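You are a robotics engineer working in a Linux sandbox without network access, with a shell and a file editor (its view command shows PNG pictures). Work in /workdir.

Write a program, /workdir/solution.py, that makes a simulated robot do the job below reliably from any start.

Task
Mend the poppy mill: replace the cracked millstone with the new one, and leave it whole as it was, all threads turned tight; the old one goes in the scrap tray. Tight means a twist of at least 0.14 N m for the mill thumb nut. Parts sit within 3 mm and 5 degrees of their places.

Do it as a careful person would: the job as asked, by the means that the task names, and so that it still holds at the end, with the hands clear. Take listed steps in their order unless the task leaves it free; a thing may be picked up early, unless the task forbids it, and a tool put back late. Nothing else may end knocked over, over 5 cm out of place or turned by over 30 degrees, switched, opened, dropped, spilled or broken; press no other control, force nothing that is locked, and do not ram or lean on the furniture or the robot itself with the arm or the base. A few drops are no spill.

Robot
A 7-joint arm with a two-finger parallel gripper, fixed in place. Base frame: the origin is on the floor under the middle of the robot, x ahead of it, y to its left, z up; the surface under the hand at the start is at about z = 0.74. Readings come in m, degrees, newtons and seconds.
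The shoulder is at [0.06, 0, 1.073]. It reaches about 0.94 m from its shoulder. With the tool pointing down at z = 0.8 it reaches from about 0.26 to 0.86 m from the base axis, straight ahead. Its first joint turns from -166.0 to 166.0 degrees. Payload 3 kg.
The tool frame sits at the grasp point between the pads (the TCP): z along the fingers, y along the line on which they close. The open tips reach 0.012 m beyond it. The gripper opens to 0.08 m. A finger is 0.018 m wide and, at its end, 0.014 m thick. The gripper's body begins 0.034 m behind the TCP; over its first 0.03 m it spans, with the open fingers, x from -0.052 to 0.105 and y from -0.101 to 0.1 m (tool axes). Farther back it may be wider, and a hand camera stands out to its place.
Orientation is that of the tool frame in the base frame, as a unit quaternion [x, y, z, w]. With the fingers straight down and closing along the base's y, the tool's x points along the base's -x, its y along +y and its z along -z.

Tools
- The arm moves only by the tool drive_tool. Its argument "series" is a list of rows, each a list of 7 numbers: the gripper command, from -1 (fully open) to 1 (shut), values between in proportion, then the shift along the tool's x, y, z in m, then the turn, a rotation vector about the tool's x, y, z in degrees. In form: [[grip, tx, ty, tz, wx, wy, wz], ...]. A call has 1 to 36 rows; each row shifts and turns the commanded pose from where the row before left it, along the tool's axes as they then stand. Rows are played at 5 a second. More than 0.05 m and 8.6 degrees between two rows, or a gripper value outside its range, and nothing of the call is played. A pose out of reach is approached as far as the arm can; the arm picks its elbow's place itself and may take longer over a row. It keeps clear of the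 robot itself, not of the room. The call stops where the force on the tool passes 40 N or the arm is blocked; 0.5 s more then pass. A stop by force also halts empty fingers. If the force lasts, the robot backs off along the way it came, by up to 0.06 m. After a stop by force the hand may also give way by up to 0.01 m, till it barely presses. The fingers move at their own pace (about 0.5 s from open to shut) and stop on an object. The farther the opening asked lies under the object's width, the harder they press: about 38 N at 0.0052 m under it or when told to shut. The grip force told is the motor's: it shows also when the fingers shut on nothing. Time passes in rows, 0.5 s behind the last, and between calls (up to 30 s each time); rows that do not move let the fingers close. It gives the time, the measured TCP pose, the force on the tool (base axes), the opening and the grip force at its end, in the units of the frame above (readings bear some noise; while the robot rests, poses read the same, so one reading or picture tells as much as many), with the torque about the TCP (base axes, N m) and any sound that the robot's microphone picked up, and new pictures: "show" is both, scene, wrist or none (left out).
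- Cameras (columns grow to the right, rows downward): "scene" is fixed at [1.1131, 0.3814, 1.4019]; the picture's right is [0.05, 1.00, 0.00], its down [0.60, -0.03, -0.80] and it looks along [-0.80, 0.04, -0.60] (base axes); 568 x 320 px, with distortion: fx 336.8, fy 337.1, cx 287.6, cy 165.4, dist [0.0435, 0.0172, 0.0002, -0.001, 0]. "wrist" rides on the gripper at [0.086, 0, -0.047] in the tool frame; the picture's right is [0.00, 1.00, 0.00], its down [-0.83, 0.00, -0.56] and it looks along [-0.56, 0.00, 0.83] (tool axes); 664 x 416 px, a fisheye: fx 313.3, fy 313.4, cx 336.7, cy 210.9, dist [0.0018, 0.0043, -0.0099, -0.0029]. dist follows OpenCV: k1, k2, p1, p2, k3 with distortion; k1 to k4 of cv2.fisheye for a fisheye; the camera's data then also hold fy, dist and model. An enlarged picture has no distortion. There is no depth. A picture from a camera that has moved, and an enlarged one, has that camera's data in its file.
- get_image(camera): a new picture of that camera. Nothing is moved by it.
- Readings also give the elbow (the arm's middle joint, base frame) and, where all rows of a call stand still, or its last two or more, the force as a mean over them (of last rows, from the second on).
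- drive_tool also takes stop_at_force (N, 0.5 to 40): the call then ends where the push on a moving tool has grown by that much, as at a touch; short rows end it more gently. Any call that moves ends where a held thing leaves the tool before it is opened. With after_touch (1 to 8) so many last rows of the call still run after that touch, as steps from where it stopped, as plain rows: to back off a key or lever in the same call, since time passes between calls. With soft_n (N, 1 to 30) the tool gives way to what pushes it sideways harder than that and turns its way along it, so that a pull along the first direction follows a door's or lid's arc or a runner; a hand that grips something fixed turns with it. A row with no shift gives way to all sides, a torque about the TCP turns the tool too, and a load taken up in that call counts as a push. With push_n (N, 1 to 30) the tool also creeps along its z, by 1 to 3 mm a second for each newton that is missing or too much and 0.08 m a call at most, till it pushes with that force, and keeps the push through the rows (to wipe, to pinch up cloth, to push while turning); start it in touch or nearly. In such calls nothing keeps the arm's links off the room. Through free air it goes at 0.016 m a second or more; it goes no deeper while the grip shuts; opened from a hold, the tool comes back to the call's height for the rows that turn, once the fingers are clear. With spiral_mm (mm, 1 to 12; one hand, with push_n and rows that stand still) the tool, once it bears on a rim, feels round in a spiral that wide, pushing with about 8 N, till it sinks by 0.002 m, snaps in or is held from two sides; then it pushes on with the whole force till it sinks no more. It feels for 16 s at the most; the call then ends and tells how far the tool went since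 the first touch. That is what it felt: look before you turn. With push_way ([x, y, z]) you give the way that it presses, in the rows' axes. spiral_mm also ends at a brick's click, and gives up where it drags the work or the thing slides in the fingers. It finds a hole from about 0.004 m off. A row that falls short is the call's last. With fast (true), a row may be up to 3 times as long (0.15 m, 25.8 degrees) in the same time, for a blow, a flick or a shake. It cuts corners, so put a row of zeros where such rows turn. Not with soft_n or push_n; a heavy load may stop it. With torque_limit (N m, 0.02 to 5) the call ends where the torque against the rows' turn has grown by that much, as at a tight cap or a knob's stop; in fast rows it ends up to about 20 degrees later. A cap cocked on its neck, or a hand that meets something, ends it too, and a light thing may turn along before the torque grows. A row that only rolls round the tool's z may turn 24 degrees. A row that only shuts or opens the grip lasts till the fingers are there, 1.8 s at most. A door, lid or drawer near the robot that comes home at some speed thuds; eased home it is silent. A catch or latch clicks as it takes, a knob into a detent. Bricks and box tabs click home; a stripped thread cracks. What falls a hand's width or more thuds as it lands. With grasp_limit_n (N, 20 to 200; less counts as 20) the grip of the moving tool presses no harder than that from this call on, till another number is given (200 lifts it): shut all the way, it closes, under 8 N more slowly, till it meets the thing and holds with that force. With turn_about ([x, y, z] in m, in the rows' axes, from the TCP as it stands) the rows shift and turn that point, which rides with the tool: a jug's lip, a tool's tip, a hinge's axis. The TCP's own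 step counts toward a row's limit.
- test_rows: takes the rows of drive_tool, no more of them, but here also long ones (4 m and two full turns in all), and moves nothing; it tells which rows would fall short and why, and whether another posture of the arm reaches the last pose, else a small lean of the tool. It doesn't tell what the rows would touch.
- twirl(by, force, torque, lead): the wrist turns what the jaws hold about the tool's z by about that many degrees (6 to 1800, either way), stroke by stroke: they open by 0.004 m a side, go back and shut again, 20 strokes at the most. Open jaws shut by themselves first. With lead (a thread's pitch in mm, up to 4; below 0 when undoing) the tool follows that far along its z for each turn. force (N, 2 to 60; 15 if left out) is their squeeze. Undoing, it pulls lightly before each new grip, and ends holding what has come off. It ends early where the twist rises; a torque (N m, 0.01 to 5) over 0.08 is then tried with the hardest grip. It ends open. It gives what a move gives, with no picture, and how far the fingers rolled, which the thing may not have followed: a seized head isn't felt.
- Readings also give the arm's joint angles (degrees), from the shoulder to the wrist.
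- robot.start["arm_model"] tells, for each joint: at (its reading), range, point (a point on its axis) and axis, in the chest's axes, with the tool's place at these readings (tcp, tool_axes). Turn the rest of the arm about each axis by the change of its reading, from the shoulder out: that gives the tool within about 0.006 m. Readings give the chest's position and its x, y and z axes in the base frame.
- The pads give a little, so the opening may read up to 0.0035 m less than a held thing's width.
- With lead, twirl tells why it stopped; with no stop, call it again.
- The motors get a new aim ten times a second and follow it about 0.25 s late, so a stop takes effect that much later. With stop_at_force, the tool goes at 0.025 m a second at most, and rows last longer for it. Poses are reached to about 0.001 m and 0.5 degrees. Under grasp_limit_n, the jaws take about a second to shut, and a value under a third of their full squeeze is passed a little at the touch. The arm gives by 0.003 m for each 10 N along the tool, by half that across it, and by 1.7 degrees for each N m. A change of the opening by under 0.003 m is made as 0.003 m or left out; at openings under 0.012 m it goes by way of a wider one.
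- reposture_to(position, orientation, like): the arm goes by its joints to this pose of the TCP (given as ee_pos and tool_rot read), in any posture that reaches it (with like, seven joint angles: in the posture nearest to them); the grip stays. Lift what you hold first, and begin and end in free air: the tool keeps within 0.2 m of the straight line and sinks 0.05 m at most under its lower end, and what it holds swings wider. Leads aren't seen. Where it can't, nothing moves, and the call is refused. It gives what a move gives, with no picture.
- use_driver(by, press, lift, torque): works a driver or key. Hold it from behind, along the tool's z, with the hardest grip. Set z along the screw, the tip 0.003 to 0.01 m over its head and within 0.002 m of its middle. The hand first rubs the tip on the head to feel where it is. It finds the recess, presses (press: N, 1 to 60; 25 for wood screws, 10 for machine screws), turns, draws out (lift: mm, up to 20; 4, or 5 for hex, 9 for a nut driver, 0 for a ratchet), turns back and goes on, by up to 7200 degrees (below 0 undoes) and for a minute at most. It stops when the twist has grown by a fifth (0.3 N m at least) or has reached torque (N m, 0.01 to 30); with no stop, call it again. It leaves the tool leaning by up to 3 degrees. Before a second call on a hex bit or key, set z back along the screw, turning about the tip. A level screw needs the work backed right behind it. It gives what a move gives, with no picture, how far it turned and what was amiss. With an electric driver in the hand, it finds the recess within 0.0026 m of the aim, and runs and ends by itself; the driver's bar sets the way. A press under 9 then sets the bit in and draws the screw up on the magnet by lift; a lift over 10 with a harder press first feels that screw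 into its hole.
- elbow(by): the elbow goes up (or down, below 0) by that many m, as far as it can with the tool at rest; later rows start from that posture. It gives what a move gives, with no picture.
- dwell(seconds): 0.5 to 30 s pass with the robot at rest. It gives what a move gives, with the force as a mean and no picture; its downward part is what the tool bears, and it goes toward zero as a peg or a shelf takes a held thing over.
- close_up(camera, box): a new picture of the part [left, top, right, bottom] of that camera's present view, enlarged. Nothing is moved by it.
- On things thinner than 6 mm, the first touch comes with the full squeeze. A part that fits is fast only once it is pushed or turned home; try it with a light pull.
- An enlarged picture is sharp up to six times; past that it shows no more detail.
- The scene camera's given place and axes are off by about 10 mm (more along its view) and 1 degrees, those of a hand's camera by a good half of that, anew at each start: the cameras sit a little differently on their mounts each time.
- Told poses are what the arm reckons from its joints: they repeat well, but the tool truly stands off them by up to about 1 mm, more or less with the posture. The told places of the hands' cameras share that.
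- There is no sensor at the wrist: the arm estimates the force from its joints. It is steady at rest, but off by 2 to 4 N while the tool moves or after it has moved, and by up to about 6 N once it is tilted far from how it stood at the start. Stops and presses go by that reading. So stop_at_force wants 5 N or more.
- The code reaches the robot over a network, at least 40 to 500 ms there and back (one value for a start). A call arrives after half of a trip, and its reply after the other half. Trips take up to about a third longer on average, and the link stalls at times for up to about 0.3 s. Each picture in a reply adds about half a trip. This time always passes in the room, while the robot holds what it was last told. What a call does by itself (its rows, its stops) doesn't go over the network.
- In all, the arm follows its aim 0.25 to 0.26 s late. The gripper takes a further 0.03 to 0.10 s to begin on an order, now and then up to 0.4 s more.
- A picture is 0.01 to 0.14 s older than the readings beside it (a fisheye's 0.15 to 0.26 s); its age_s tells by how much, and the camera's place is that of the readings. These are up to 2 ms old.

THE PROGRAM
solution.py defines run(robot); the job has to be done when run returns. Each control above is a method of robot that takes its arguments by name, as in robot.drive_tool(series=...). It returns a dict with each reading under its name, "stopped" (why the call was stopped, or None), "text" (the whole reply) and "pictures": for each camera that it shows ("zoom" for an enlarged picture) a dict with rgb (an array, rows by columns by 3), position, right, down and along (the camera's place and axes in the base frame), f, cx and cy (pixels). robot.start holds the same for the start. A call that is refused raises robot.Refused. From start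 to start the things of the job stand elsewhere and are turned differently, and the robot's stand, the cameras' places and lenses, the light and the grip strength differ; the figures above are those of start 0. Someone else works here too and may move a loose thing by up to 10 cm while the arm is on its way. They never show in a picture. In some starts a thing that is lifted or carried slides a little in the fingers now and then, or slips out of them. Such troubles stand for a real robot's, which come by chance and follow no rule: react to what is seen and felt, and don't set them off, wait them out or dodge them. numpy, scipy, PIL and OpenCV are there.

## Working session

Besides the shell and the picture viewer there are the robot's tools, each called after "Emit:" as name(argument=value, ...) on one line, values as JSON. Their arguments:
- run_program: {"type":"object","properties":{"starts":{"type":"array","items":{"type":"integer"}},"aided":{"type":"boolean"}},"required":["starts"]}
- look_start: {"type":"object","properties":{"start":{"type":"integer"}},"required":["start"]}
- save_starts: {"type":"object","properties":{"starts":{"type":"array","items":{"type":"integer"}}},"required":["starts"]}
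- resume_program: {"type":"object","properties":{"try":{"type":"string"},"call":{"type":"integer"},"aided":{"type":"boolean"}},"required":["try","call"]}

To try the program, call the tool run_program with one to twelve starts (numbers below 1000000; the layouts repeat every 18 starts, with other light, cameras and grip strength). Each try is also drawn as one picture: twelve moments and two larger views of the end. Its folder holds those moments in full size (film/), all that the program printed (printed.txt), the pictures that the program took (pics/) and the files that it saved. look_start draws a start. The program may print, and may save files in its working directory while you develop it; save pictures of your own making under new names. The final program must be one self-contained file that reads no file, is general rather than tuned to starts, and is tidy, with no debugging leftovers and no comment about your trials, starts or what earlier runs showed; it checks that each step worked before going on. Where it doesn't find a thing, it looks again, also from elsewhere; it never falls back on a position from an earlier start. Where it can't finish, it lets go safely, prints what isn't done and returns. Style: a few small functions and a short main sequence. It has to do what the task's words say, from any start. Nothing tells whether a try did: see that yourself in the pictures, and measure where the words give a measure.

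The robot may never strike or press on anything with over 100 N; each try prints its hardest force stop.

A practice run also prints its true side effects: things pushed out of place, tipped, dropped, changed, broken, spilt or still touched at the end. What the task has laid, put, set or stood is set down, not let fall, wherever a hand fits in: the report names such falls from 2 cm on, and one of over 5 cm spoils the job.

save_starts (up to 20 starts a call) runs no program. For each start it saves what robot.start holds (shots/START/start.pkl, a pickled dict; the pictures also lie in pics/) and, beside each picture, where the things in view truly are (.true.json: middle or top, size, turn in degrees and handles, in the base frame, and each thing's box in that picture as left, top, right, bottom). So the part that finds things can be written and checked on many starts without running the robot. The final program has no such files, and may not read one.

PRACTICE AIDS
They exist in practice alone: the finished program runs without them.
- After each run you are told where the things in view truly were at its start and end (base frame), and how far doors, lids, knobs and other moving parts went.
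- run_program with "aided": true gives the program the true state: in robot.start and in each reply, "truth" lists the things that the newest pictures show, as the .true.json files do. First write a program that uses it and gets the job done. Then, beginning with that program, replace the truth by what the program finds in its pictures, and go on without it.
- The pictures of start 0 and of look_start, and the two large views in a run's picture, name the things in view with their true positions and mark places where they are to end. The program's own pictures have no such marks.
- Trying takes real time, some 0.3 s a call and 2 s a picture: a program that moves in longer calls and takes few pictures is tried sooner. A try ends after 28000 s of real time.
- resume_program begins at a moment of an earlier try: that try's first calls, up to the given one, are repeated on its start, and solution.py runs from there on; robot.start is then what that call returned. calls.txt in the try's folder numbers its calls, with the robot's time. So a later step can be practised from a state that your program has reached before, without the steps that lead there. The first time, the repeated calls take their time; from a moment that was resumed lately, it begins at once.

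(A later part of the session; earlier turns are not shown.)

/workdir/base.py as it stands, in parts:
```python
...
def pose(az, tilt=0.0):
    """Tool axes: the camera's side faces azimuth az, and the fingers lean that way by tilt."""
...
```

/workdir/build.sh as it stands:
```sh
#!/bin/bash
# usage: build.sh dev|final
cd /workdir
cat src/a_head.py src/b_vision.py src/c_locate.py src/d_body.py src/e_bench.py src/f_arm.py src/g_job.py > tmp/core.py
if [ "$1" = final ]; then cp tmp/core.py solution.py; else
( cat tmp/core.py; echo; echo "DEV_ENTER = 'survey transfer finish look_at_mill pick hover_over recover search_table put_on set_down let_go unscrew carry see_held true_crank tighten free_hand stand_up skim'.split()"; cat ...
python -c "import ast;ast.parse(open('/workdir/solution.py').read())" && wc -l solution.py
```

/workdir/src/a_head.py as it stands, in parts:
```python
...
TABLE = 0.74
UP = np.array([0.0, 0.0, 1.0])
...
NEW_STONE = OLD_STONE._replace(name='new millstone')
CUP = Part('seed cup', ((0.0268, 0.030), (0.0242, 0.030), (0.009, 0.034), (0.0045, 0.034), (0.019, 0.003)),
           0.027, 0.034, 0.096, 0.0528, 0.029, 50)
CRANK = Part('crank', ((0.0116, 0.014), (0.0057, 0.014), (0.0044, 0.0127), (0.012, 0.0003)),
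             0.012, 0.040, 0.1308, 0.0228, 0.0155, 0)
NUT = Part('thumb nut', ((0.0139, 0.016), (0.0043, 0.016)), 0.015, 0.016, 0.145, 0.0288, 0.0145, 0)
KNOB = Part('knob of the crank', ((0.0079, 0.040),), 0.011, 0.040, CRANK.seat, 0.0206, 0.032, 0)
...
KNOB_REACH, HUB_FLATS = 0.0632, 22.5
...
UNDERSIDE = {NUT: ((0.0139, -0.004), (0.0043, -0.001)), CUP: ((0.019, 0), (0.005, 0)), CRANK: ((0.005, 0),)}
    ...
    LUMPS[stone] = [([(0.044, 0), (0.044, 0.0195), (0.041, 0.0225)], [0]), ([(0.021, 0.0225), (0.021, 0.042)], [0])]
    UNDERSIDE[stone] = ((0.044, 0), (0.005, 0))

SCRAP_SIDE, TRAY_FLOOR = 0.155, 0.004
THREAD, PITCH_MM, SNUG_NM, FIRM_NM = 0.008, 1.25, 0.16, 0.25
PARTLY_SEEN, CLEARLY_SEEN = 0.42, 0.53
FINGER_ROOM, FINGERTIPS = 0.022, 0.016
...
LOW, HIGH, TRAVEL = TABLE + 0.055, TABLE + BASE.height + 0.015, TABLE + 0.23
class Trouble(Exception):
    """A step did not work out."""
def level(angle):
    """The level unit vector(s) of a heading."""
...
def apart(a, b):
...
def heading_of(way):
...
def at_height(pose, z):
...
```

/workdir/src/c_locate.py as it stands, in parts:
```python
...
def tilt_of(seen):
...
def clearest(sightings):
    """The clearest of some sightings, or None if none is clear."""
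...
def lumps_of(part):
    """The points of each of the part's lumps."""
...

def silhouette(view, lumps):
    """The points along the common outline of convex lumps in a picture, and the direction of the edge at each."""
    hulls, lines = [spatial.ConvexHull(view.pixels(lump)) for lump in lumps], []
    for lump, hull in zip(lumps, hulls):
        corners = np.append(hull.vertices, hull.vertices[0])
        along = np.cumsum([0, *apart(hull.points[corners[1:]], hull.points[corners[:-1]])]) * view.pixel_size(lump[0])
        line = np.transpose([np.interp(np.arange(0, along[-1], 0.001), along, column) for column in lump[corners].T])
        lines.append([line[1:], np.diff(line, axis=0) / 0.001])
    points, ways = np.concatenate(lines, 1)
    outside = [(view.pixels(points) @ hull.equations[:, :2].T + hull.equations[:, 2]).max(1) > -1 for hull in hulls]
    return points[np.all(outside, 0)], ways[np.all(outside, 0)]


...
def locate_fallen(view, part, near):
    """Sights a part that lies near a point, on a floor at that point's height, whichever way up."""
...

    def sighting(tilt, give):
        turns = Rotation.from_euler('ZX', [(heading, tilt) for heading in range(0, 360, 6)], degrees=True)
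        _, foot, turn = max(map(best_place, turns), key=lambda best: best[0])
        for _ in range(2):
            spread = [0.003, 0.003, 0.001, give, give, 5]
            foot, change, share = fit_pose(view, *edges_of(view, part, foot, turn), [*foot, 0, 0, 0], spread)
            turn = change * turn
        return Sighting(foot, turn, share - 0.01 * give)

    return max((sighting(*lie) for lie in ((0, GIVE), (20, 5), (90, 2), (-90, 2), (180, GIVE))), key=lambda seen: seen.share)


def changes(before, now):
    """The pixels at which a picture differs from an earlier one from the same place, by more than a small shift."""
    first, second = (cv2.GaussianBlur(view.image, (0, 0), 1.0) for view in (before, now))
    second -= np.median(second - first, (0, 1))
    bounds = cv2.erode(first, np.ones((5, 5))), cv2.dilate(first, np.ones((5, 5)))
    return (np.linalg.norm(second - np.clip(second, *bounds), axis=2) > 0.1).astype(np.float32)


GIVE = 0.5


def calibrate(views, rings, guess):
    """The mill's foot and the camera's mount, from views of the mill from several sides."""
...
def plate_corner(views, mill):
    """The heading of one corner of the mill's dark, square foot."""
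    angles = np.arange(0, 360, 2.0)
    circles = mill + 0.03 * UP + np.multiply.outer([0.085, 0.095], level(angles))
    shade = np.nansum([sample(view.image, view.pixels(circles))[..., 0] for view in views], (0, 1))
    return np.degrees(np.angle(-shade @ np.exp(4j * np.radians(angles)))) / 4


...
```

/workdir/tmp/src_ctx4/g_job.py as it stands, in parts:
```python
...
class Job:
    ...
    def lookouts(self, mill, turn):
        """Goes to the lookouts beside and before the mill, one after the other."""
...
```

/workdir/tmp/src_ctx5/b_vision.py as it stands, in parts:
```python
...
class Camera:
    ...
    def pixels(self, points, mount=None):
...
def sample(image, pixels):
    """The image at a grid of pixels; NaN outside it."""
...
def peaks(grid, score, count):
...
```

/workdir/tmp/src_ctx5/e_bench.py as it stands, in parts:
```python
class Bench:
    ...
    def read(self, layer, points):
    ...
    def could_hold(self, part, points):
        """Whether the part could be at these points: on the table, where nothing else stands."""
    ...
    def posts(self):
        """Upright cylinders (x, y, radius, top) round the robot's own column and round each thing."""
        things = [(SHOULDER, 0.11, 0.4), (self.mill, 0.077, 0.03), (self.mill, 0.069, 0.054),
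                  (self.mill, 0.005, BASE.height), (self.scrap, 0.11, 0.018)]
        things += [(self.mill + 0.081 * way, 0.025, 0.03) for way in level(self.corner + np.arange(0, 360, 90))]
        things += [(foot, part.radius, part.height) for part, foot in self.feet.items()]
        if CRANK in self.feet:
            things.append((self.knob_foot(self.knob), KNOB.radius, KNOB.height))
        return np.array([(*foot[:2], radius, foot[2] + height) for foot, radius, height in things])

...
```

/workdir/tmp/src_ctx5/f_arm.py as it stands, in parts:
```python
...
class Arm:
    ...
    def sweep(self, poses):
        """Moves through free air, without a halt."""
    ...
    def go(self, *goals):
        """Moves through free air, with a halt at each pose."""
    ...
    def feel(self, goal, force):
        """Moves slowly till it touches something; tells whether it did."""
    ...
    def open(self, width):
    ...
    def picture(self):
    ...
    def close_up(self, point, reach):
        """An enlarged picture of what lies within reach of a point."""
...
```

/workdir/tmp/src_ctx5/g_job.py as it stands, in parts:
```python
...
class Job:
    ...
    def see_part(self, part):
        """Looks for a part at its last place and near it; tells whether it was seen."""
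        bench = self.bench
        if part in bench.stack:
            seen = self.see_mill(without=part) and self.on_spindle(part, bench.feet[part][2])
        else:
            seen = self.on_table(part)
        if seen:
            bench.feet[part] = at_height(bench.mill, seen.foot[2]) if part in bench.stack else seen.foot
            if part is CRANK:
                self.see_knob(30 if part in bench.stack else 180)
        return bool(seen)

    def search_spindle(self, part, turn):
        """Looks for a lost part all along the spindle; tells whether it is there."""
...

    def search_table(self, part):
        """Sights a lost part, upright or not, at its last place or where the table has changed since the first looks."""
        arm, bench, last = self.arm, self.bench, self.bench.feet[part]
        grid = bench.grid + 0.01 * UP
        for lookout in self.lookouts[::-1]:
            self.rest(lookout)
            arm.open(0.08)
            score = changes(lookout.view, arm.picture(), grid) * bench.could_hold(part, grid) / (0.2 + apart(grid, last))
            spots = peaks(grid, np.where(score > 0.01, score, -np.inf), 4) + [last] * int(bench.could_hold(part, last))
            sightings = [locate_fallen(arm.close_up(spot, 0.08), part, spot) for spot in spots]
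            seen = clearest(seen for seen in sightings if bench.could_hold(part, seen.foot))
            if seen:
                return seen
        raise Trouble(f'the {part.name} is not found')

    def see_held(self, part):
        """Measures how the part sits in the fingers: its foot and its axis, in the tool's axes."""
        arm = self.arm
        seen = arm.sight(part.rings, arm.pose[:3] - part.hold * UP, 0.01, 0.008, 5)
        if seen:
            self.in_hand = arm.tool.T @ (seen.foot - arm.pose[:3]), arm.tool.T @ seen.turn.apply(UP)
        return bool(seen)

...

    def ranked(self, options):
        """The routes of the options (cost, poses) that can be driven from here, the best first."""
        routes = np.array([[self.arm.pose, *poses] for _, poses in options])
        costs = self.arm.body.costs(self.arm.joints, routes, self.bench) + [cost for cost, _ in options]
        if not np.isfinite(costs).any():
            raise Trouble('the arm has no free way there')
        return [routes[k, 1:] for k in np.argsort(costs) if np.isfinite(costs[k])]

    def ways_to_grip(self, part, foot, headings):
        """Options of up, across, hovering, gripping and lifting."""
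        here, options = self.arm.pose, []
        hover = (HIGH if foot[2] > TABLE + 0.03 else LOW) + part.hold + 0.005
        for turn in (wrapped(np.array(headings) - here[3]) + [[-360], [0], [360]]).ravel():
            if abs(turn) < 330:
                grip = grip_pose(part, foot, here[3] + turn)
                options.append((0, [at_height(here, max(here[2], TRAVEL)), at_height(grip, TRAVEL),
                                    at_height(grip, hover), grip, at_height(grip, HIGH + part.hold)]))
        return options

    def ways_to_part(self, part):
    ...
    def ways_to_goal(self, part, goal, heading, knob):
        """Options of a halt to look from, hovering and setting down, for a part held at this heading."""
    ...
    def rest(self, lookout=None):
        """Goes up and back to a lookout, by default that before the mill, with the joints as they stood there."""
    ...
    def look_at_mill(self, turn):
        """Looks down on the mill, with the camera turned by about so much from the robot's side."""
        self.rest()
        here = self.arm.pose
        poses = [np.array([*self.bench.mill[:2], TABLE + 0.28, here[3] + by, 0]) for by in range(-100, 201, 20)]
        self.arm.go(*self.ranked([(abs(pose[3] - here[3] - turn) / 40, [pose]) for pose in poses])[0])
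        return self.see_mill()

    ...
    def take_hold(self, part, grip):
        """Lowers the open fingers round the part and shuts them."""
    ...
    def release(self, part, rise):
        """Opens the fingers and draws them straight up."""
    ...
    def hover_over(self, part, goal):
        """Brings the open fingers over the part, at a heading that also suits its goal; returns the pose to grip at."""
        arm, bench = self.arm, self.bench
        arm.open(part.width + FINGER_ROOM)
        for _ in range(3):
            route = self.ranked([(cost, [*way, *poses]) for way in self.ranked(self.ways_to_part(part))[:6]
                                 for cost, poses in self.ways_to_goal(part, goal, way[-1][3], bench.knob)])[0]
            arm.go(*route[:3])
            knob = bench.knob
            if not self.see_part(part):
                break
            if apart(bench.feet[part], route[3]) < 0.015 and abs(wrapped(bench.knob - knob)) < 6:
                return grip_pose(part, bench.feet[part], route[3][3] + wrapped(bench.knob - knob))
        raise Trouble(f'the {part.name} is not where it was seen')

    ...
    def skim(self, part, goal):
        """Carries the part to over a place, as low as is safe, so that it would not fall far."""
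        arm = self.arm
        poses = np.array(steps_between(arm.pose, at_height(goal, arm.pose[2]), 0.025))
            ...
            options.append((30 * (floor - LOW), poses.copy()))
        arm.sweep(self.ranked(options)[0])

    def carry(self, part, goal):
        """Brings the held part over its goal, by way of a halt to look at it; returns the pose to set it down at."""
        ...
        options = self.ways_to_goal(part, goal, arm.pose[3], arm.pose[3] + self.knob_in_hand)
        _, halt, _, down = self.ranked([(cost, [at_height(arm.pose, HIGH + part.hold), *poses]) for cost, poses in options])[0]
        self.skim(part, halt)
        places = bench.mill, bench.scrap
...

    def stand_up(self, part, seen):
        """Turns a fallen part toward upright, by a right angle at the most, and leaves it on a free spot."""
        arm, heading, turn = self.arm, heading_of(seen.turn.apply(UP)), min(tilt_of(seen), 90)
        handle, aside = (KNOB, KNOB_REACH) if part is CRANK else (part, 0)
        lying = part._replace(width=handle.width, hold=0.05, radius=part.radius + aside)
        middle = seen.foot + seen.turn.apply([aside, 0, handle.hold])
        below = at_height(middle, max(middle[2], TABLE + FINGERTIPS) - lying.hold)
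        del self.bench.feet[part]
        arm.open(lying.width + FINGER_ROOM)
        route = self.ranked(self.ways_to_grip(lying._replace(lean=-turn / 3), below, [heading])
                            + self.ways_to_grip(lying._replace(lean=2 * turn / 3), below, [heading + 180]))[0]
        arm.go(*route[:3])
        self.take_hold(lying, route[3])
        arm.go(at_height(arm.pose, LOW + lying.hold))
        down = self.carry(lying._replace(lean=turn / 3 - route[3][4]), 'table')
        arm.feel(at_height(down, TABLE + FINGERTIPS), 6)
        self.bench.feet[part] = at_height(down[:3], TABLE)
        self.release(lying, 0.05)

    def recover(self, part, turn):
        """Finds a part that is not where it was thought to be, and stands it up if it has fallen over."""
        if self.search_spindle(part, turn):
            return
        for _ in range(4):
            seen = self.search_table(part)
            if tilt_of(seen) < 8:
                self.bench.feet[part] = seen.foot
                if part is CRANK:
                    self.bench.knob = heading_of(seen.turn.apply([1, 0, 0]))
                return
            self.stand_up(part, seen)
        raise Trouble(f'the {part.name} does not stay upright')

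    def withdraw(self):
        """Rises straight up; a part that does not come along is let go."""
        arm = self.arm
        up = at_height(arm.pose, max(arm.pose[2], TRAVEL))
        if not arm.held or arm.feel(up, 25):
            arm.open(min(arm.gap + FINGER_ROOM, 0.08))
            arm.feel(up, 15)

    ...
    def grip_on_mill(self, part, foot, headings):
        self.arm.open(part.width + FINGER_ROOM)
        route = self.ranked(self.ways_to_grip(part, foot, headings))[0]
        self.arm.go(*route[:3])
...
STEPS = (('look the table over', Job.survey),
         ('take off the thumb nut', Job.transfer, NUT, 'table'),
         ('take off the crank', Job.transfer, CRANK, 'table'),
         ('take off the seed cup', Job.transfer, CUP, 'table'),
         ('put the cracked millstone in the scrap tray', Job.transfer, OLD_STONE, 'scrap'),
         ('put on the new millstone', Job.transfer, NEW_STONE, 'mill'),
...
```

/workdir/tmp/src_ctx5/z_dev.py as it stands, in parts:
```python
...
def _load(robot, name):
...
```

```bash
cd /workdir; python - <<'E'
import re
p='src/a_head.py'; s=open(p).read()
s=re.sub(r"UNDERSIDE = \{NUT: .*?\)\), CUP", "UNDERSIDE = {NUT: ((0.0139, -0.004), (0.0083, 0), (0.0043, -0.001)), CUP", s)
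s=s.replace("""    UNDERSIDE[stone] = ((0.044, 0), (0.005, 0))
""","""    UNDERSIDE[stone] = ((0.044, 0), (0.005, 0))
# How it may lie: the tilt, how far that may be off, and what is added to the share of its edges that are seen.
LIES = ((0, 0.5, 0), (20, 5, -0.05), (90, 2, -0.02), (-90, 2, -0.02), (180, 0.5, 0.04))
""")
s=s.replace("SCRAP_SIDE, TRAY_FLOOR = 0.155, 0.004","SCRAP_SIDE, TRAY_FLOOR, PLATE = 0.155, 0.004, 0.03")
open(p,'w').write(s)

p='src/c_locate.py'; s=open(p).read()
s=s.replace("def sighting(tilt, give):","def sighting(tilt, give, favour):").replace("share - 0.01 * give)","share + favour)")
s=s.replace("for lie in ((0, GIVE), (20, 5), (90, 2), (-90, 2), (180, GIVE)))","for lie in LIES)").replace("GIVE = 0.5\n\n\n","")
s=s.replace("axis=2) > 0.1).astype","axis=2) > 0.14).astype")
s=s.replace("circles = mill + 0.03 * UP","circles = mill + PLATE * UP")
s=s.replace('''def silhouette(view, lumps):''','''def points_of(part, seen):
    return seen.foot + seen.turn.apply(np.vstack(lumps_of(part)))


def silhouette(view, lumps):''')
open(p,'w').write(s)

p='src/e_bench.py'; s=open(p).read()
s=s.replace("(self.mill, 0.077, 0.03)","(self.mill, 0.077, PLATE)").replace("0.081 * way, 0.025, 0.03)","0.081 * way, 0.025, PLATE)")
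open(p,'w').write(s)

p='src/g_job.py'; s=open(p).read()
old=s[s.index("    def search_table(self, part):"):s.index("    def see_held(self, part):")]
new='''    def sightings_from(self, lookout, part):
        """Sightings of a lost part, upright or not, where the table has changed since the first look from there."""
        arm, bench, last = self.arm, self.bench, self.bench.feet[part]
        self.rest(lookout)
        arm.open(0.08)
        whole = arm.picture()
        changed = changes(lookout.view, whole)
        score = ndimage.gaussian_filter(np.nan_to_num(sample(changed, whole.pixels(bench.grid + 0.01 * UP))), 2.5)
        score = np.where((score > 0.2) & bench.could_hold(part, bench.grid), score / (0.2 + apart(bench.grid, last)), -np.inf)
        for spot in peaks(bench.grid, score, 5) + [last] * (part is NEW_STONE):
            view = arm.close_up(spot, 0.08)
            for floor in (0, PLATE) if apart(spot, bench.mill) < 0.13 else (0,):
                seen = locate_fallen(view, part, at_height(spot, TABLE + floor))
                is_new = sample(changed, whole.pixels(points_of(part, seen))[None]).mean() > 0.4
                if (is_new or part is NEW_STONE) and bench.could_hold(part, seen.foot):
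                    yield seen

    def search_table(self, part):
        """The clearest sighting of a lost part from the lookouts."""
        seen = None
        for lookout in self.lookouts[::-1]:
            seen = clearest([seen, *self.sightings_from(lookout, part)])
            if seen and seen.share > 0.7:
                break
        if not seen:
            raise Trouble(f'the {part.name} is not found')
        return seen

'''
s=s.replace(old,new)

old=s[s.index("    def ranked(self, options):"):s.index("    def ways_to_grip(")]
new='''    def ranked(self, options):
        """The routes of the options (cost, poses) that can be driven from here, the best first."""
        routes = np.array([[self.arm.pose, *poses] for _, poses in options])
        costs = self.arm.body.costs(self.arm.joints, routes, self.bench) + [cost for cost, _ in options]
        return [routes[k, 1:] for k in np.argsort(costs) if np.isfinite(costs[k])]

    def best(self, options):
        routes = options and self.ranked(options)
        if not routes:
            raise Trouble('the arm has no free way there')
        return routes[0]

'''
s=s.replace(old,new)
s=s.replace("def ways_to_grip(self, part, foot, headings):","def ways_to_grip(self, part, foot, headings, cost=0):").replace("options.append((0, [at_height(here, max(here[2], TRAVEL)), at_height(grip, TRAVEL),\n                                    at_height(grip, hover)","options.append((cost, [at_height(here, max(here[2], TRAVEL)), at_height(grip, TRAVEL),\n                                       at_height(grip, hover)")
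s=s.replace("self.arm.go(*self.ranked([(abs(pose[3] - here[3] - turn) / 40, [pose]) for pose in poses])[0])","self.arm.go(*self.best([(abs(pose[3] - here[3] - turn) / 40, [pose]) for pose in poses]))")
s=s.replace("""self.ranked([(cost, [*way, *poses]) for way in self.ranked(self.ways_to_part(part))[:6]
                                 for cost, poses in self.ways_to_goal(part, goal, way[-1][3], bench.knob)])[0]""","""self.best([(cost, [*way, *poses]) for way in self.ranked(self.ways_to_part(part))[:6]
                               for cost, poses in self.ways_to_goal(part, goal, way[-1][3], bench.knob)])""")
s=s.replace("arm.sweep(self.ranked(options)[0])","arm.sweep(self.best(options))")
s=s.replace("self.ranked([(cost, [at_height(arm.pose, HIGH + part.hold), *poses]) for cost, poses in options])[0]","self.best([(cost, [at_height(arm.pose, HIGH + part.hold), *poses]) for cost, poses in options])")
s=s.replace("self.ranked(self.ways_to_grip(part, foot, headings))[0]","self.best(self.ways_to_grip(part, foot, headings))")
s=s.replace("bench.feet[part] = at_height(bench.mill, seen.foot[2]) if part in bench.stack else seen.foot\n","bench.feet[part] = at_height(bench.mill if part in bench.stack else seen.foot, max(seen.foot[2], TABLE))\n")

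old=s[s.index("    def stand_up(self, part, seen):"):s.index("    def withdraw(self):")]
new='''    def stand_up(self, part, seen):
        """Moves a fallen part to a free spot, and turns it toward upright if the hand can lean far enough for that."""
        arm, tilt, top = self.arm, tilt_of(seen), heading_of(seen.turn.apply(UP))
        handle, aside = (KNOB, KNOB_REACH) if part is CRANK else (part, 0)
        lying = part._replace(width=handle.width, hold=0.05, radius=part.radius + aside)
        middle = seen.foot + seen.turn.apply([aside, 0, handle.hold])
        below = at_height(middle, max(middle[2], points_of(part, seen)[:, 2].min() + FINGERTIPS) - lying.hold)

        def turn_for(heading, lean):
            """The change of lean that rights the part, by a right angle at the most; none if it can't be made."""
            toward_top = level(heading) @ level(top) > 0 if tilt < 172 else lean < 0
            turn = np.clip(lean + min(tilt, 90) * (1 if toward_top else -1), -30, 60) - lean
            return turn if abs(turn) > min(tilt, 90) - 20 else 0

        del self.bench.feet[part]
        arm.open(lying.width + FINGER_ROOM)
        headings = top + np.arange(0, 360, 180 if 8 < tilt < 172 else 30)
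        route = self.best([way for heading in headings for lean in range(-30, 61, 15) for way in self.ways_to_grip(
            lying._replace(lean=lean), below, [heading], abs(lean) / 60 - abs(turn_for(heading, lean)) / 4)])
        arm.go(*route[:3])
        self.take_hold(lying, route[3])
        arm.go(at_height(arm.pose, max(arm.pose[2] + 0.03, LOW + lying.hold)))
        down = self.carry(lying._replace(lean=route[3][4] + turn_for(*route[3][3:])), 'table')
        arm.feel(at_height(down, TABLE + FINGERTIPS), 6)
        self.bench.feet[part] = at_height(down[:3], TABLE)
        self.release(lying, 0.05)

    def recover(self, part, turn):
        """Finds a part that is not where it was thought to be, and sees to it that it stands upright and within reach."""
        bench = self.bench
        if self.search_spindle(part, turn):
            return
        for _ in range(5):
            seen = self.search_table(part)
            bench.feet[part] = seen.foot
            if part is CRANK:
                bench.knob = heading_of(seen.turn.apply([1, 0, 0]))
            if tilt_of(seen) < 8 and seen.foot[2] < TABLE + 0.01 and self.ranked(self.ways_to_part(part)):
                return
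            self.stand_up(part, seen)
        raise Trouble(f'the {part.name} does not stay upright')

'''
s=s.replace(old,new)
open(p,'w').write(s)
E
grep -n "ranked" src/g_job.py; cat > tmp/x5.py <<'E'

_RES = {}
def _run(robot):
    import glob, os
    for name, (step, ) in _RES.items():
        pass
    st = robot.start['ee_pos']
    for path, done, pos in CASES:
        if np.linalg.norm(np.array(st) - pos) < 0.003:
            break
    job = _load(robot, path)
    _, fn, *args = STEPS[done]
    for attempt in range(1, 5):
        try:
            fn(job, attempt, *args)
            print('ok')
            return
        except Trouble as t:
            print('Trouble', t)
E
for f in "021_start0 74" "021_start0 188" "021_start2 355" "021_start3 75"; do set -- $f; grep -B12 -m1 "^#$(($2+1)) " runs/$1/log.txt | grep -E "^#.* p\[|>> transfer" | tail -2 | cut -c1-120; done
```

```text
170:    def ranked(self, options):
177:        routes = options and self.ranked(options)
265:            route = self.best([(cost, [*way, *poses]) for way in self.ranked(self.ways_to_part(part))[:6]
444:            if tilt_of(seen) < 8 and seen.foot[2] < TABLE + 0.01 and self.ranked(self.ways_to_part(part)):
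>> transfer 1 thumb nut table
#75 t270.0 drive_tool {'series': 2} p[0.1549, 0.4779, 0.9025] h128.3 l-0.7 gap0.022 G0.2 F[-1.4, -0.1, 2.3] T[-0.08, -0.
>> transfer 1 crank table
#189 t468.3 drive_tool {'series': 2} p[0.1723, 0.4741, 0.9723] h-152.1 l-0.2 gap0.022 G0.1 F[0.4, 1.5, -0.7] T[-0.23, 0.
>> transfer 1 crank mill
#356 t830.6 drive_tool {'series': 2} p[0.211, 0.4807, 0.9721] h-43.8 l0.3 gap0.022 G0.0 F[-1.8, -0.8, 0.6] T[0.27, -0.07
>> transfer 1 thumb nut table
#76 t282.1 drive_tool {'series': 2} p[0.5872, 0.0843, 0.9328] h-7.1 l0.1 gap0.022 G0.1 F[-0.8, 1.4, 0.6] T[-0.06, -0.18,
```

```bash
cd /workdir; cat > tmp/x5.py <<'E'


CASES = [('021_start0/state_74', 1, [0.1549, 0.4779, 0.9025]), ('021_start0/state_188', 2, [0.1723, 0.4741, 0.9723]),
         ('021_start2/state_355', 7, [0.211, 0.4807, 0.9721]), ('021_start3/state_75', 1, [0.5872, 0.0843, 0.9328])]


def _run(robot):
    path, done, _ = min(CASES, key=lambda c: np.linalg.norm(np.array(robot.start['ee_pos']) - c[2]))
    job = _load(robot, f'/workdir/runs/{path}.pkl')
    _, fn, *args = STEPS[done]
    for attempt in range(1, 4):
        try:
            fn(job, attempt, *args)
            print('ok')
            return
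        except Trouble as t:
            print('Trouble', t)
E
./build.sh dev tmp/x5.py
```

```text
1466 solution.py
```

Emit:
resume_program(try="021_start0", call=74)

```text
start 0: the program ran to its end; ended at 803 s after 262 calls; force stops 0; side effects: none; picture: runs/022_start0/film.png
truly, at the start (base frame, m): poppy mill middle [0.259, 0.457, 0.82], turned -45.0 degrees; new millstone middle [0.033, 0.386, 0.765], turned 5.0 degrees; brass seed cup middle [0.259, 0.457, 0.853], turned -45.0 degrees; mill crank middle [0.289, 0.443, 0.889], turned -25.0 degrees; mill thumb nut middle [0.259, 0.457, 0.893], turned -45.0 degrees; cracked millstone middle [0.259, 0.457, 0.815], turned -45.0 degrees; scrap top [0.617, 0.476, 0.744], turned -15.0 degrees; poppy mill leaflet middle [0.228, 0.725, 0.873], turned 12.0 degrees; small wooden tray middle [0.033, 0.386, 0.746], turned 5.0 degrees
truly, at the end (base frame, m): poppy mill middle [0.259, 0.457, 0.82], turned -45.0 degrees; brass seed cup middle [0.259, 0.457, 0.853], turned -45.0 degrees; mill crank middle [0.289, 0.443, 0.888], turned -25.0 degrees; mill thumb nut middle [0.444, 0.361, 0.755], turned 61.0 degrees; cracked millstone middle [0.259, 0.457, 0.815], turned -45.0 degrees; scrap top [0.617, 0.476, 0.744], turned -15.0 degrees; scrap tray middle [0.617, 0.476, 0.751], turned -15.0 degrees; poppy mill leaflet middle [0.228, 0.725, 0.873], turned 12.0 degrees; small wooden tray middle [0.033, 0.386, 0.746], turned 5.0 degrees
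Trouble the thumb nut does not stay upright
Trouble the thumb nut slipped out of the fingers
Trouble the thumb nut does not stay upright
```

```bash
cd /workdir; tmp/rec.sh 022_start0 | head -70; grep -A14 -m2 ">> stand_up" runs/022_start0/log.txt | cut -c1-190
```

```text
== 022_start0
15  LF thumb nut near[0.114,0.522,0.74] -> [0.112,0.526,0.756] tilt 180 az 107 share 0.67
16  LF thumb nut near[0.289,0.532,0.74] -> [0.292,0.524,0.744] tilt 31 az -142 share 0.47
16  LF thumb nut near[0.289,0.532,0.77] -> [0.279,0.507,0.773] tilt 15 az -83 share 0.54
21  LF thumb nut near[0.114,0.522,0.74] -> [0.112,0.526,0.756] tilt 180 az 92 share 0.91
22 >> stand_up thumb
46  LF thumb nut near[0.434,0.382,0.74] -> [0.446,0.375,0.754] tilt 90 az 151 share 0.81
48  LF thumb nut near[0.289,0.532,0.74] -> [0.291,0.524,0.744] tilt 29 az -140 share 0.50
48  LF thumb nut near[0.289,0.532,0.77] -> [0.279,0.508,0.773] tilt 16 az -81 share 0.49
48 >> stand_up thumb
68  LF thumb nut near[0.439,0.367,0.74] -> [0.452,0.36,0.755] tilt 90 az 150 share 0.83
70  LF thumb nut near[0.289,0.532,0.74] -> [0.29,0.525,0.744] tilt 28 az -135 share 0.52
70  LF thumb nut near[0.289,0.532,0.77] -> [0.279,0.508,0.773] tilt 16 az -82 share 0.49
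70 >> stand_up thumb
86  LF thumb nut near[0.439,0.367,0.74] -> [0.452,0.36,0.754] tilt 90 az 150 share 0.83
88  LF thumb nut near[0.289,0.532,0.74] -> [0.291,0.525,0.744] tilt 29 az -138 share 0.50
88  LF thumb nut near[0.289,0.532,0.77] -> [0.279,0.508,0.773] tilt 16 az -81 share 0.48
88 >> stand_up thumb
105  LF thumb nut near[0.439,0.367,0.74] -> [0.452,0.36,0.755] tilt 90 az 150 share 0.84
107  LF thumb nut near[0.289,0.532,0.74] -> [0.291,0.525,0.744] tilt 28 az -134 share 0.52
107  LF thumb nut near[0.289,0.532,0.77] -> [0.279,0.508,0.773] tilt 16 az -83 share 0.49
107 >> stand_up thumb
122 TROUBLE (the thumb nut does not stay upright,) p[0.4399,0.3668,0.8059] h-29.4 l15.1
137  LF thumb nut near[0.439,0.367,0.74] -> [0.452,0.36,0.754] tilt 90 az 150 share 0.84
139  LF thumb nut near[0.289,0.532,0.74] -> [0.29,0.525,0.744] tilt 29 az -139 share 0.51
139  LF thumb nut near[0.289,0.532,0.77] -> [0.279,0.508,0.773] tilt 16 az -82 share 0.48
139 >> stand_up thumb
145 TROUBLE (the thumb nut slipped out of the fingers,) p[0.439,0.3673,0.8455] h-29.6 l15.0
162  LF thumb nut near[0.409,0.322,0.74] -> [0.422,0.311,0.755] tilt 90 az 151 share 0.80
164  LF thumb nut near[0.289,0.532,0.74] -> [0.29,0.525,0.744] tilt 28 az -133 share 0.51
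164  LF thumb nut near[0.289,0.532,0.77] -> [0.279,0.508,0.773] tilt 16 az -82 share 0.49
164 >> stand_up thumb
184  LF thumb nut near[0.429,0.362,0.74] -> [0.446,0.357,0.755] tilt 90 az 151 share 0.86
186  LF thumb nut near[0.289,0.532,0.74] -> [0.29,0.525,0.744] tilt 27 az -132 share 0.48
186  LF thumb nut near[0.289,0.532,0.77] -> [0.279,0.508,0.773] tilt 16 az -83 share 0.48
188 >> stand_up thumb
207  LF thumb nut near[0.439,0.367,0.74] -> [0.451,0.357,0.754] tilt 90 az 151 share 0.81
209  LF thumb nut near[0.289,0.532,0.74] -> [0.29,0.525,0.744] tilt 28 az -138 share 0.55
209  LF thumb nut near[0.289,0.532,0.77] -> [0.279,0.509,0.773] tilt 18 az -80 share 0.51
209 >> stand_up thumb
227  LF thumb nut near[0.434,0.362,0.74] -> [0.449,0.354,0.755] tilt 90 az 151 share 0.83
229  LF thumb nut near[0.289,0.532,0.74] -> [0.291,0.525,0.744] tilt 29 az -136 share 0.50
229  LF thumb nut near[0.289,0.532,0.77] -> [0.279,0.508,0.773] tilt 16 az -83 share 0.49
229 >> stand_up thumb
246  LF thumb nut near[0.439,0.367,0.74] -> [0.453,0.363,0.755] tilt 90 az 151 share 0.84
248  LF thumb nut near[0.289,0.532,0.74] -> [0.291,0.524,0.744] tilt 28 az -139 share 0.54
248  LF thumb nut near[0.289,0.532,0.77] -> [0.279,0.508,0.773] tilt 16 az -82 share 0.50
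248 >> stand_up thumb
262 TROUBLE (the thumb nut does not stay upright,) p[0.4383,0.3667,0.807] h-28.8 l15.1
>> stand_up thumb nut Sighting(foot=array([0.11226842, 0.52573527, 0.75618472]), turn=Rotation.from_matrix(array([[-8.58617614e-01,  5.12616601e-01, -1.19195474e-04],
                            [ 5.12612029e-01,  8.58610893e-01,  4.03013054e-03],
                            [ 2.16825435e-03,  3.39924003e-03, -9.99991872e-01]])), share=np.float64(0.9075213675213676))
#23 t307.4 drive_tool {'series': 2} p[0.3208, 0.2337, 1.2205] h-138.0 l15.2 gap0.0509 G0.1 F[-2.1, 0.6, 1.6] T[-0.18, -0.24, 0.04] q[50.0, -27.0, -7.0, 122.0, -2.0, 101.0, 3.0] 
#24 t313.2 drive_tool {'series': 24} p[0.113, 0.5264, 0.969] h31.6 l45.0 gap0.0509 G0.2 F[-1.1, 0.9, -1.8] T[0.15, -0.49, 0.18] q[74.0, 2.0, 17.0, 139.0, -74.0, 40.0, -61.0] 
#25 t314.8 drive_tool {'series': 5} p[0.1124, 0.5263, 0.8505] h31.5 l45.2 gap0.0509 G0.0 F[-2.0, 1.3, -2.5] T[0.24, -0.61, -0.13] q[79.0, 18.0, 12.0, 135.0, -92.0, 40.0, -40.0] 
#26 t315.9 drive_tool {'series': 3} p[0.1125, 0.5263, 0.8505] h32.0 l45.1 gap0.0509 G0.1 F[-1.7, 1.4, -2.7] T[0.27, -0.54, -0.08] q[78.0, 18.0, 12.0, 135.0, -93.0, 40.0, -40.0] 
#27 t317.1 drive_tool {'series': 3} p[0.1127, 0.5255, 0.8505] h31.6 l44.8 gap0.0509 G0.1 F[-1.9, 2.1, -2.2] T[0.02, -0.49, -0.11] q[78.0, 18.0, 12.0, 135.0, -92.0, 40.0, -41.0] 
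#28 t318.3 drive_tool {'series': 3} p[0.1114, 0.5255, 0.8506] h31.9 l45.0 gap0.0509 G0.1 F[-1.1, 1.0, -1.8] T[0.07, -0.39, 0.06] q[79.0, 18.0, 12.0, 135.0, -92.0, 40.0, -40.0] 
#29 t319.5 drive_tool {'series': 3} p[0.1125, 0.5262, 0.8505] h31.9 l45.0 gap0.0509 G0.1 F[-1.2, 0.7, -1.7] T[0.03, -0.34, 0.08] q[78.0, 18.0, 12.0, 135.0, -92.0, 40.0, -40.0] 
#30 t325.2 drive_tool {'series': 26, 'stop_at_force': 10} p[0.1121, 0.5263, 0.7555] h31.4 l45.0 gap0.0509 G0.0 F[-0.3, 0.8, 0.2] T[-0.02, -0.31, 0.23] q[80.0, 34.0, 11.0, 128.0, -103.0, 43.0
#31 t326.4 drive_tool {'series': 3} p[0.1121, 0.5263, 0.7555] h31.4 l45.0 gap0.0509 G0.1 F[-0.2, 0.7, 0.4] T[-0.03, -0.29, 0.23] q[80.0, 34.0, 11.0, 128.0, -103.0, 43.0, -28.0] 
#32 t327.6 drive_tool {'series': 3} p[0.112, 0.5249, 0.7565] h31.9 l45.0 gap0.0509 G0.1 F[0.2, 1.2, -0.5] T[0.1, -0.3, 0.13] q[80.0, 33.0, 11.0, 129.0, -104.0, 43.0, -28.0] 
#33 t328.8 drive_tool {'series': 3} p[0.1133, 0.5259, 0.7564] h31.9 l45.0 gap0.0509 G0.0 F[0.2, 0.1, 0.1] T[0.17, -0.26, 0.18] q[80.0, 33.0, 11.0, 128.0, -104.0, 43.0, -28.0] 
#34 t329.9 drive_tool {'series': 3} p[0.1121, 0.5263, 0.7565] h31.4 l45.0 gap0.0509 G0.1 F[-0.7, -0.1, -0.3] T[0.14, -0.3, 0.28] q[80.0, 33.0, 11.0, 128.0, -103.0, 43.0, -28.0] 
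--
>> stand_up thumb nut Sighting(foot=array([0.44550945, 0.37483841, 0.75443977]), turn=Rotation.from_matrix(array([[ 0.49148877, -0.00663749, -0.87085862],
                            [ 0.87086172, -0.00339186,  0.49151638],
                            [-0.00621627, -0.99997222,  0.00411328]])), share=np.float64(0.8084023668639053))
#49 t364.1 drive_tool {'series': 2} p[0.2025, 0.3181, 1.2194] h-113.8 l15.0 gap0.0509 G0.1 F[-1.4, -1.0, -0.2] T[-0.03, -0.11, 0.26] q[59.0, -28.0, 6.0, 122.0, 2.0, 100.0, -3.0] 
#50 t367.6 drive_tool {'series': 14} p[0.432, 0.3823, 0.9691] h-29.5 l-15.4 gap0.0509 G0.1 F[-1.4, 0.5, 2.7] T[-0.18, -0.18, 0.16] q[62.0, 8.0, -20.0, 124.0, 21.0, 55.0, -122.0] 
#51 t369.1 drive_tool {'series': 5} p[0.4322, 0.3813, 0.8502] h-29.4 l-15.0 gap0.0509 G0.1 F[-1.4, 1.0, 0.2] T[-0.2, 0.04, 0.11] q[62.0, 22.0, -19.0, 126.0, 32.0, 43.0, -132.0] 
#52 t370.3 drive_tool {'series': 3} p[0.4335, 0.3822, 0.8501] h-29.4 l-15.0 gap0.0509 G0.1 F[-1.5, -0.5, 0.4] T[-0.02, 0.07, 0.1] q[62.0, 22.0, -19.0, 126.0, 32.0, 43.0, -132.0] 
#53 t371.5 drive_tool {'series': 3} p[0.4334, 0.3821, 0.8501] h-29.4 l-14.9 gap0.0509 G0.0 F[-0.6, -0.1, -0.1] T[-0.15, -0.03, 0.06] q[62.0, 22.0, -18.0, 126.0, 32.0, 42.0, -132.0] 
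#54 t372.7 drive_tool {'series': 3} p[0.4325, 0.3814, 0.85] h-29.4 l-15.0 gap0.0509 G0.1 F[-1.2, -0.3, -0.4] T[-0.03, 0.02, -0.01] q[62.0, 22.0, -19.0, 126.0, 32.0, 43.0, -132.0] 
#55 t373.8 drive_tool {'series': 3} p[0.4324, 0.3824, 0.8502] h-29.4 l-15.0 gap0.0509 G0.1 F[-1.0, 0.3, -0.6] T[-0.11, 0.01, -0.03] q[62.0, 22.0, -18.0, 126.0, 32.0, 43.0, -132.0] 
#56 t379.6 drive_tool {'series': 26, 'stop_at_force': 10} p[0.4328, 0.3824, 0.7561] h-29.4 l-15.0 gap0.0509 G0.1 F[-1.4, -0.8, 2.5] T[0.18, -0.05, 0.07] q[58.0, 34.0, -13.0, 122.0, 40.0, 35.
#57 t380.8 drive_tool {'series': 2} p[0.4329, 0.3825, 0.756] h-29.5 l-14.8 gap0.0283 G38.1 F[-1.1, -0.9, 1.4] T[0.19, 0.0, 0.04] q[57.0, 34.0, -13.0, 122.0, 41.0, 34.0, -140.0] 
#58 t382.4 drive_tool {'series': 5} p[0.433, 0.3819, 0.8449] h-29.5 l-15.0 gap0.0283 G38.2 F[-2.4, -1.0, -1.4] T[0.12, -0.08, -0.07] q[61.0, 22.0, -18.0, 126.0, 32.0, 42.0, -132.0] 
>> carry thumb nut table
>> skim thumb nut [0.439, 0.367, 0.966, -29.536, -15.0]
```

```bash
cd /workdir; python - <<'E'
p='src/g_job.py'; s=open(p).read()
old=s[s.index("        def turn_for(heading, lean):"):s.index("        del self.bench.feet[part]\n        arm.open(lying")]
new='''        def turn_for(heading, lean):
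            """The change of lean after which the part drops onto its foot, or from its top onto its side; or 0."""
            toward_top = level(heading) @ level(top) > 0 if tilt < 172 else lean < 0
            turn = np.clip(lean + min(tilt, 90) * (1 if toward_top else -1), -35, 65) - lean
            return turn if abs(turn) > min(tilt - 30, 75) else 0

'''
s=s.replace(old,new); open(p,'w').write(s)
E
./build.sh dev tmp/x5.py
```

```text
1466 solution.py
```

Emit:
resume_program(try="021_start0", call=74)

```text
start 0: the program ran to its end; ended at 429 s after 78 calls; force stops 0; side effects: none; picture: runs/023_start0/film.png
truly, at the start (base frame, m): poppy mill middle [0.259, 0.457, 0.82], turned -45.0 degrees; new millstone middle [0.033, 0.386, 0.765], turned 5.0 degrees; brass seed cup middle [0.259, 0.457, 0.853], turned -45.0 degrees; mill crank middle [0.289, 0.443, 0.889], turned -25.0 degrees; mill thumb nut middle [0.259, 0.457, 0.893], turned -45.0 degrees; cracked millstone middle [0.259, 0.457, 0.815], turned -45.0 degrees; scrap top [0.617, 0.476, 0.744], turned -15.0 degrees; poppy mill leaflet middle [0.228, 0.725, 0.873], turned 12.0 degrees; small wooden tray middle [0.033, 0.386, 0.746], turned 5.0 degrees
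truly, at the end (base frame, m): poppy mill middle [0.259, 0.457, 0.82], turned -45.0 degrees; new millstone middle [0.033, 0.386, 0.765], turned 5.0 degrees; brass seed cup middle [0.259, 0.457, 0.853], turned -45.0 degrees; mill crank middle [0.289, 0.443, 0.888], turned -25.0 degrees; mill thumb nut middle [0.429, 0.356, 0.748], turned -107.0 degrees; cracked millstone middle [0.259, 0.457, 0.815], turned -45.0 degrees; scrap top [0.617, 0.476, 0.744], turned -15.0 degrees; scrap tray middle [0.617, 0.476, 0.751], turned -15.0 degrees; small wooden tray middle [0.033, 0.386, 0.746], turned 5.0 degrees; poppy mill leaflet middle [0.228, 0.725, 0.873], turned 12.0 degrees
ok
```

Emit:
resume_program(try="021_start0", call=188)

```text
start 0: the program ran to its end; ended at 562 s after 54 calls; force stops 0; side effects: none; picture: runs/024_start0/film.png
truly, at the start (base frame, m): poppy mill middle [0.259, 0.457, 0.82], turned -45.0 degrees; new millstone middle [0.033, 0.386, 0.765], turned 5.0 degrees; brass seed cup middle [0.259, 0.457, 0.853], turned -45.0 degrees; mill crank middle [0.289, 0.443, 0.889], turned -25.0 degrees; mill thumb nut middle [0.259, 0.457, 0.893], turned -45.0 degrees; cracked millstone middle [0.259, 0.457, 0.815], turned -45.0 degrees; scrap top [0.617, 0.476, 0.744], turned -15.0 degrees; poppy mill leaflet middle [0.228, 0.725, 0.873], turned 12.0 degrees; small wooden tray middle [0.033, 0.386, 0.746], turned 5.0 degrees
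truly, at the end (base frame, m): poppy mill middle [0.259, 0.457, 0.82], turned -45.0 degrees; new millstone middle [0.033, 0.386, 0.765], turned 5.0 degrees; brass seed cup middle [0.259, 0.457, 0.853], turned -46.0 degrees; mill crank middle [0.409, 0.397, 0.752], turned 127.0 degrees; mill thumb nut middle [0.428, 0.356, 0.748], turned 161.0 degrees; cracked millstone middle [0.259, 0.457, 0.815], turned -45.0 degrees; scrap top [0.617, 0.476, 0.744], turned -15.0 degrees
Trouble the arm has no free way there
Trouble the arm has no free way there
Trouble the arm has no free way there
```

Emit:
resume_program(try="021_start2", call=355)

```text
start 2: the program ran to its end; ended at 1152 s after 141 calls; force stops 0; side effects: qn tray is still touched; picture: runs/025_start2/film.png
truly, at the start (base frame, m): poppy mill middle [0.282, 0.51, 0.82], turned 9.0 degrees; new millstone middle [0.055, 0.568, 0.765], turned 4.0 degrees; brass seed cup middle [0.282, 0.51, 0.853], turned 9.0 degrees; mill crank middle [0.31, 0.525, 0.889], turned 29.0 degrees; mill thumb nut middle [0.282, 0.51, 0.893], turned 9.0 degrees; cracked millstone middle [0.282, 0.51, 0.815], turned 9.0 degrees; scrap top [0.651, 0.554, 0.744], turned -14.0 degrees
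truly, at the end (base frame, m): poppy mill middle [0.282, 0.51, 0.82], turned 9.0 degrees; new millstone middle [0.282, 0.51, 0.815], turned 4.0 degrees; brass seed cup middle [0.282, 0.51, 0.853], turned -46.0 degrees; mill crank middle [0.127, 0.483, 0.767], turned -95.0 degrees; mill thumb nut middle [0.477, 0.451, 0.748], turned 141.0 degrees; cracked millstone middle [0.671, 0.561, 0.765], turned 120.0 degrees; scrap top [0.666, 0.559, 0.744], turned -11.0 degrees; small wooden tray middle [0.056, 0.573, 0.746], turned 6.0 degrees; pink wafer cone middle [0.055, 0.582, 0.397], turned 0.0 degrees; pink wafer cone middle [-0.035, 0.582, 0.397], turned 0.0 degrees; poppy mill leaflet middle [0.283, 0.863, 0.873], turned -17.0 degrees
Trouble the fingers met something above the crank
Trouble the fingers met something above the crank
Trouble the fingers met something above the crank
```

Emit:
resume_program(try="021_start3", call=75)

```text
start 3: the program ran to its end; ended at 424 s after 72 calls; force stops 0; side effects: none; picture: runs/026_start3/film.png
truly, at the start (base frame, m): poppy mill middle [0.601, 0.2, 0.82], turned -41.0 degrees; new millstone middle [0.361, 0.413, 0.765], turned -10.0 degrees; brass seed cup middle [0.601, 0.2, 0.853], turned -41.0 degrees; mill crank middle [0.631, 0.188, 0.889], turned -21.0 degrees; mill thumb nut middle [0.601, 0.2, 0.893], turned -41.0 degrees; cracked millstone middle [0.601, 0.2, 0.815], turned -41.0 degrees; scrap top [0.778, -0.013, 0.744], turned -43.0 degrees; small wooden tray middle [0.361, 0.413, 0.746], turned -10.0 degrees
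truly, at the end (base frame, m): poppy mill middle [0.601, 0.2, 0.82], turned -41.0 degrees; new millstone middle [0.361, 0.413, 0.765], turned -10.0 degrees; mill crank middle [0.632, 0.189, 0.888], turned -20.0 degrees; mill thumb nut middle [0.577, -0.004, 0.748], turned -56.0 degrees; cracked millstone middle [0.601, 0.2, 0.815], turned -41.0 degrees; scrap top [0.778, -0.013, 0.744], turned -43.0 degrees; scrap tray middle [0.778, -0.013, 0.751], turned -43.0 degrees; poppy mill leaflet middle [0.788, 0.355, 0.873], turned -46.0 degrees
ok
```

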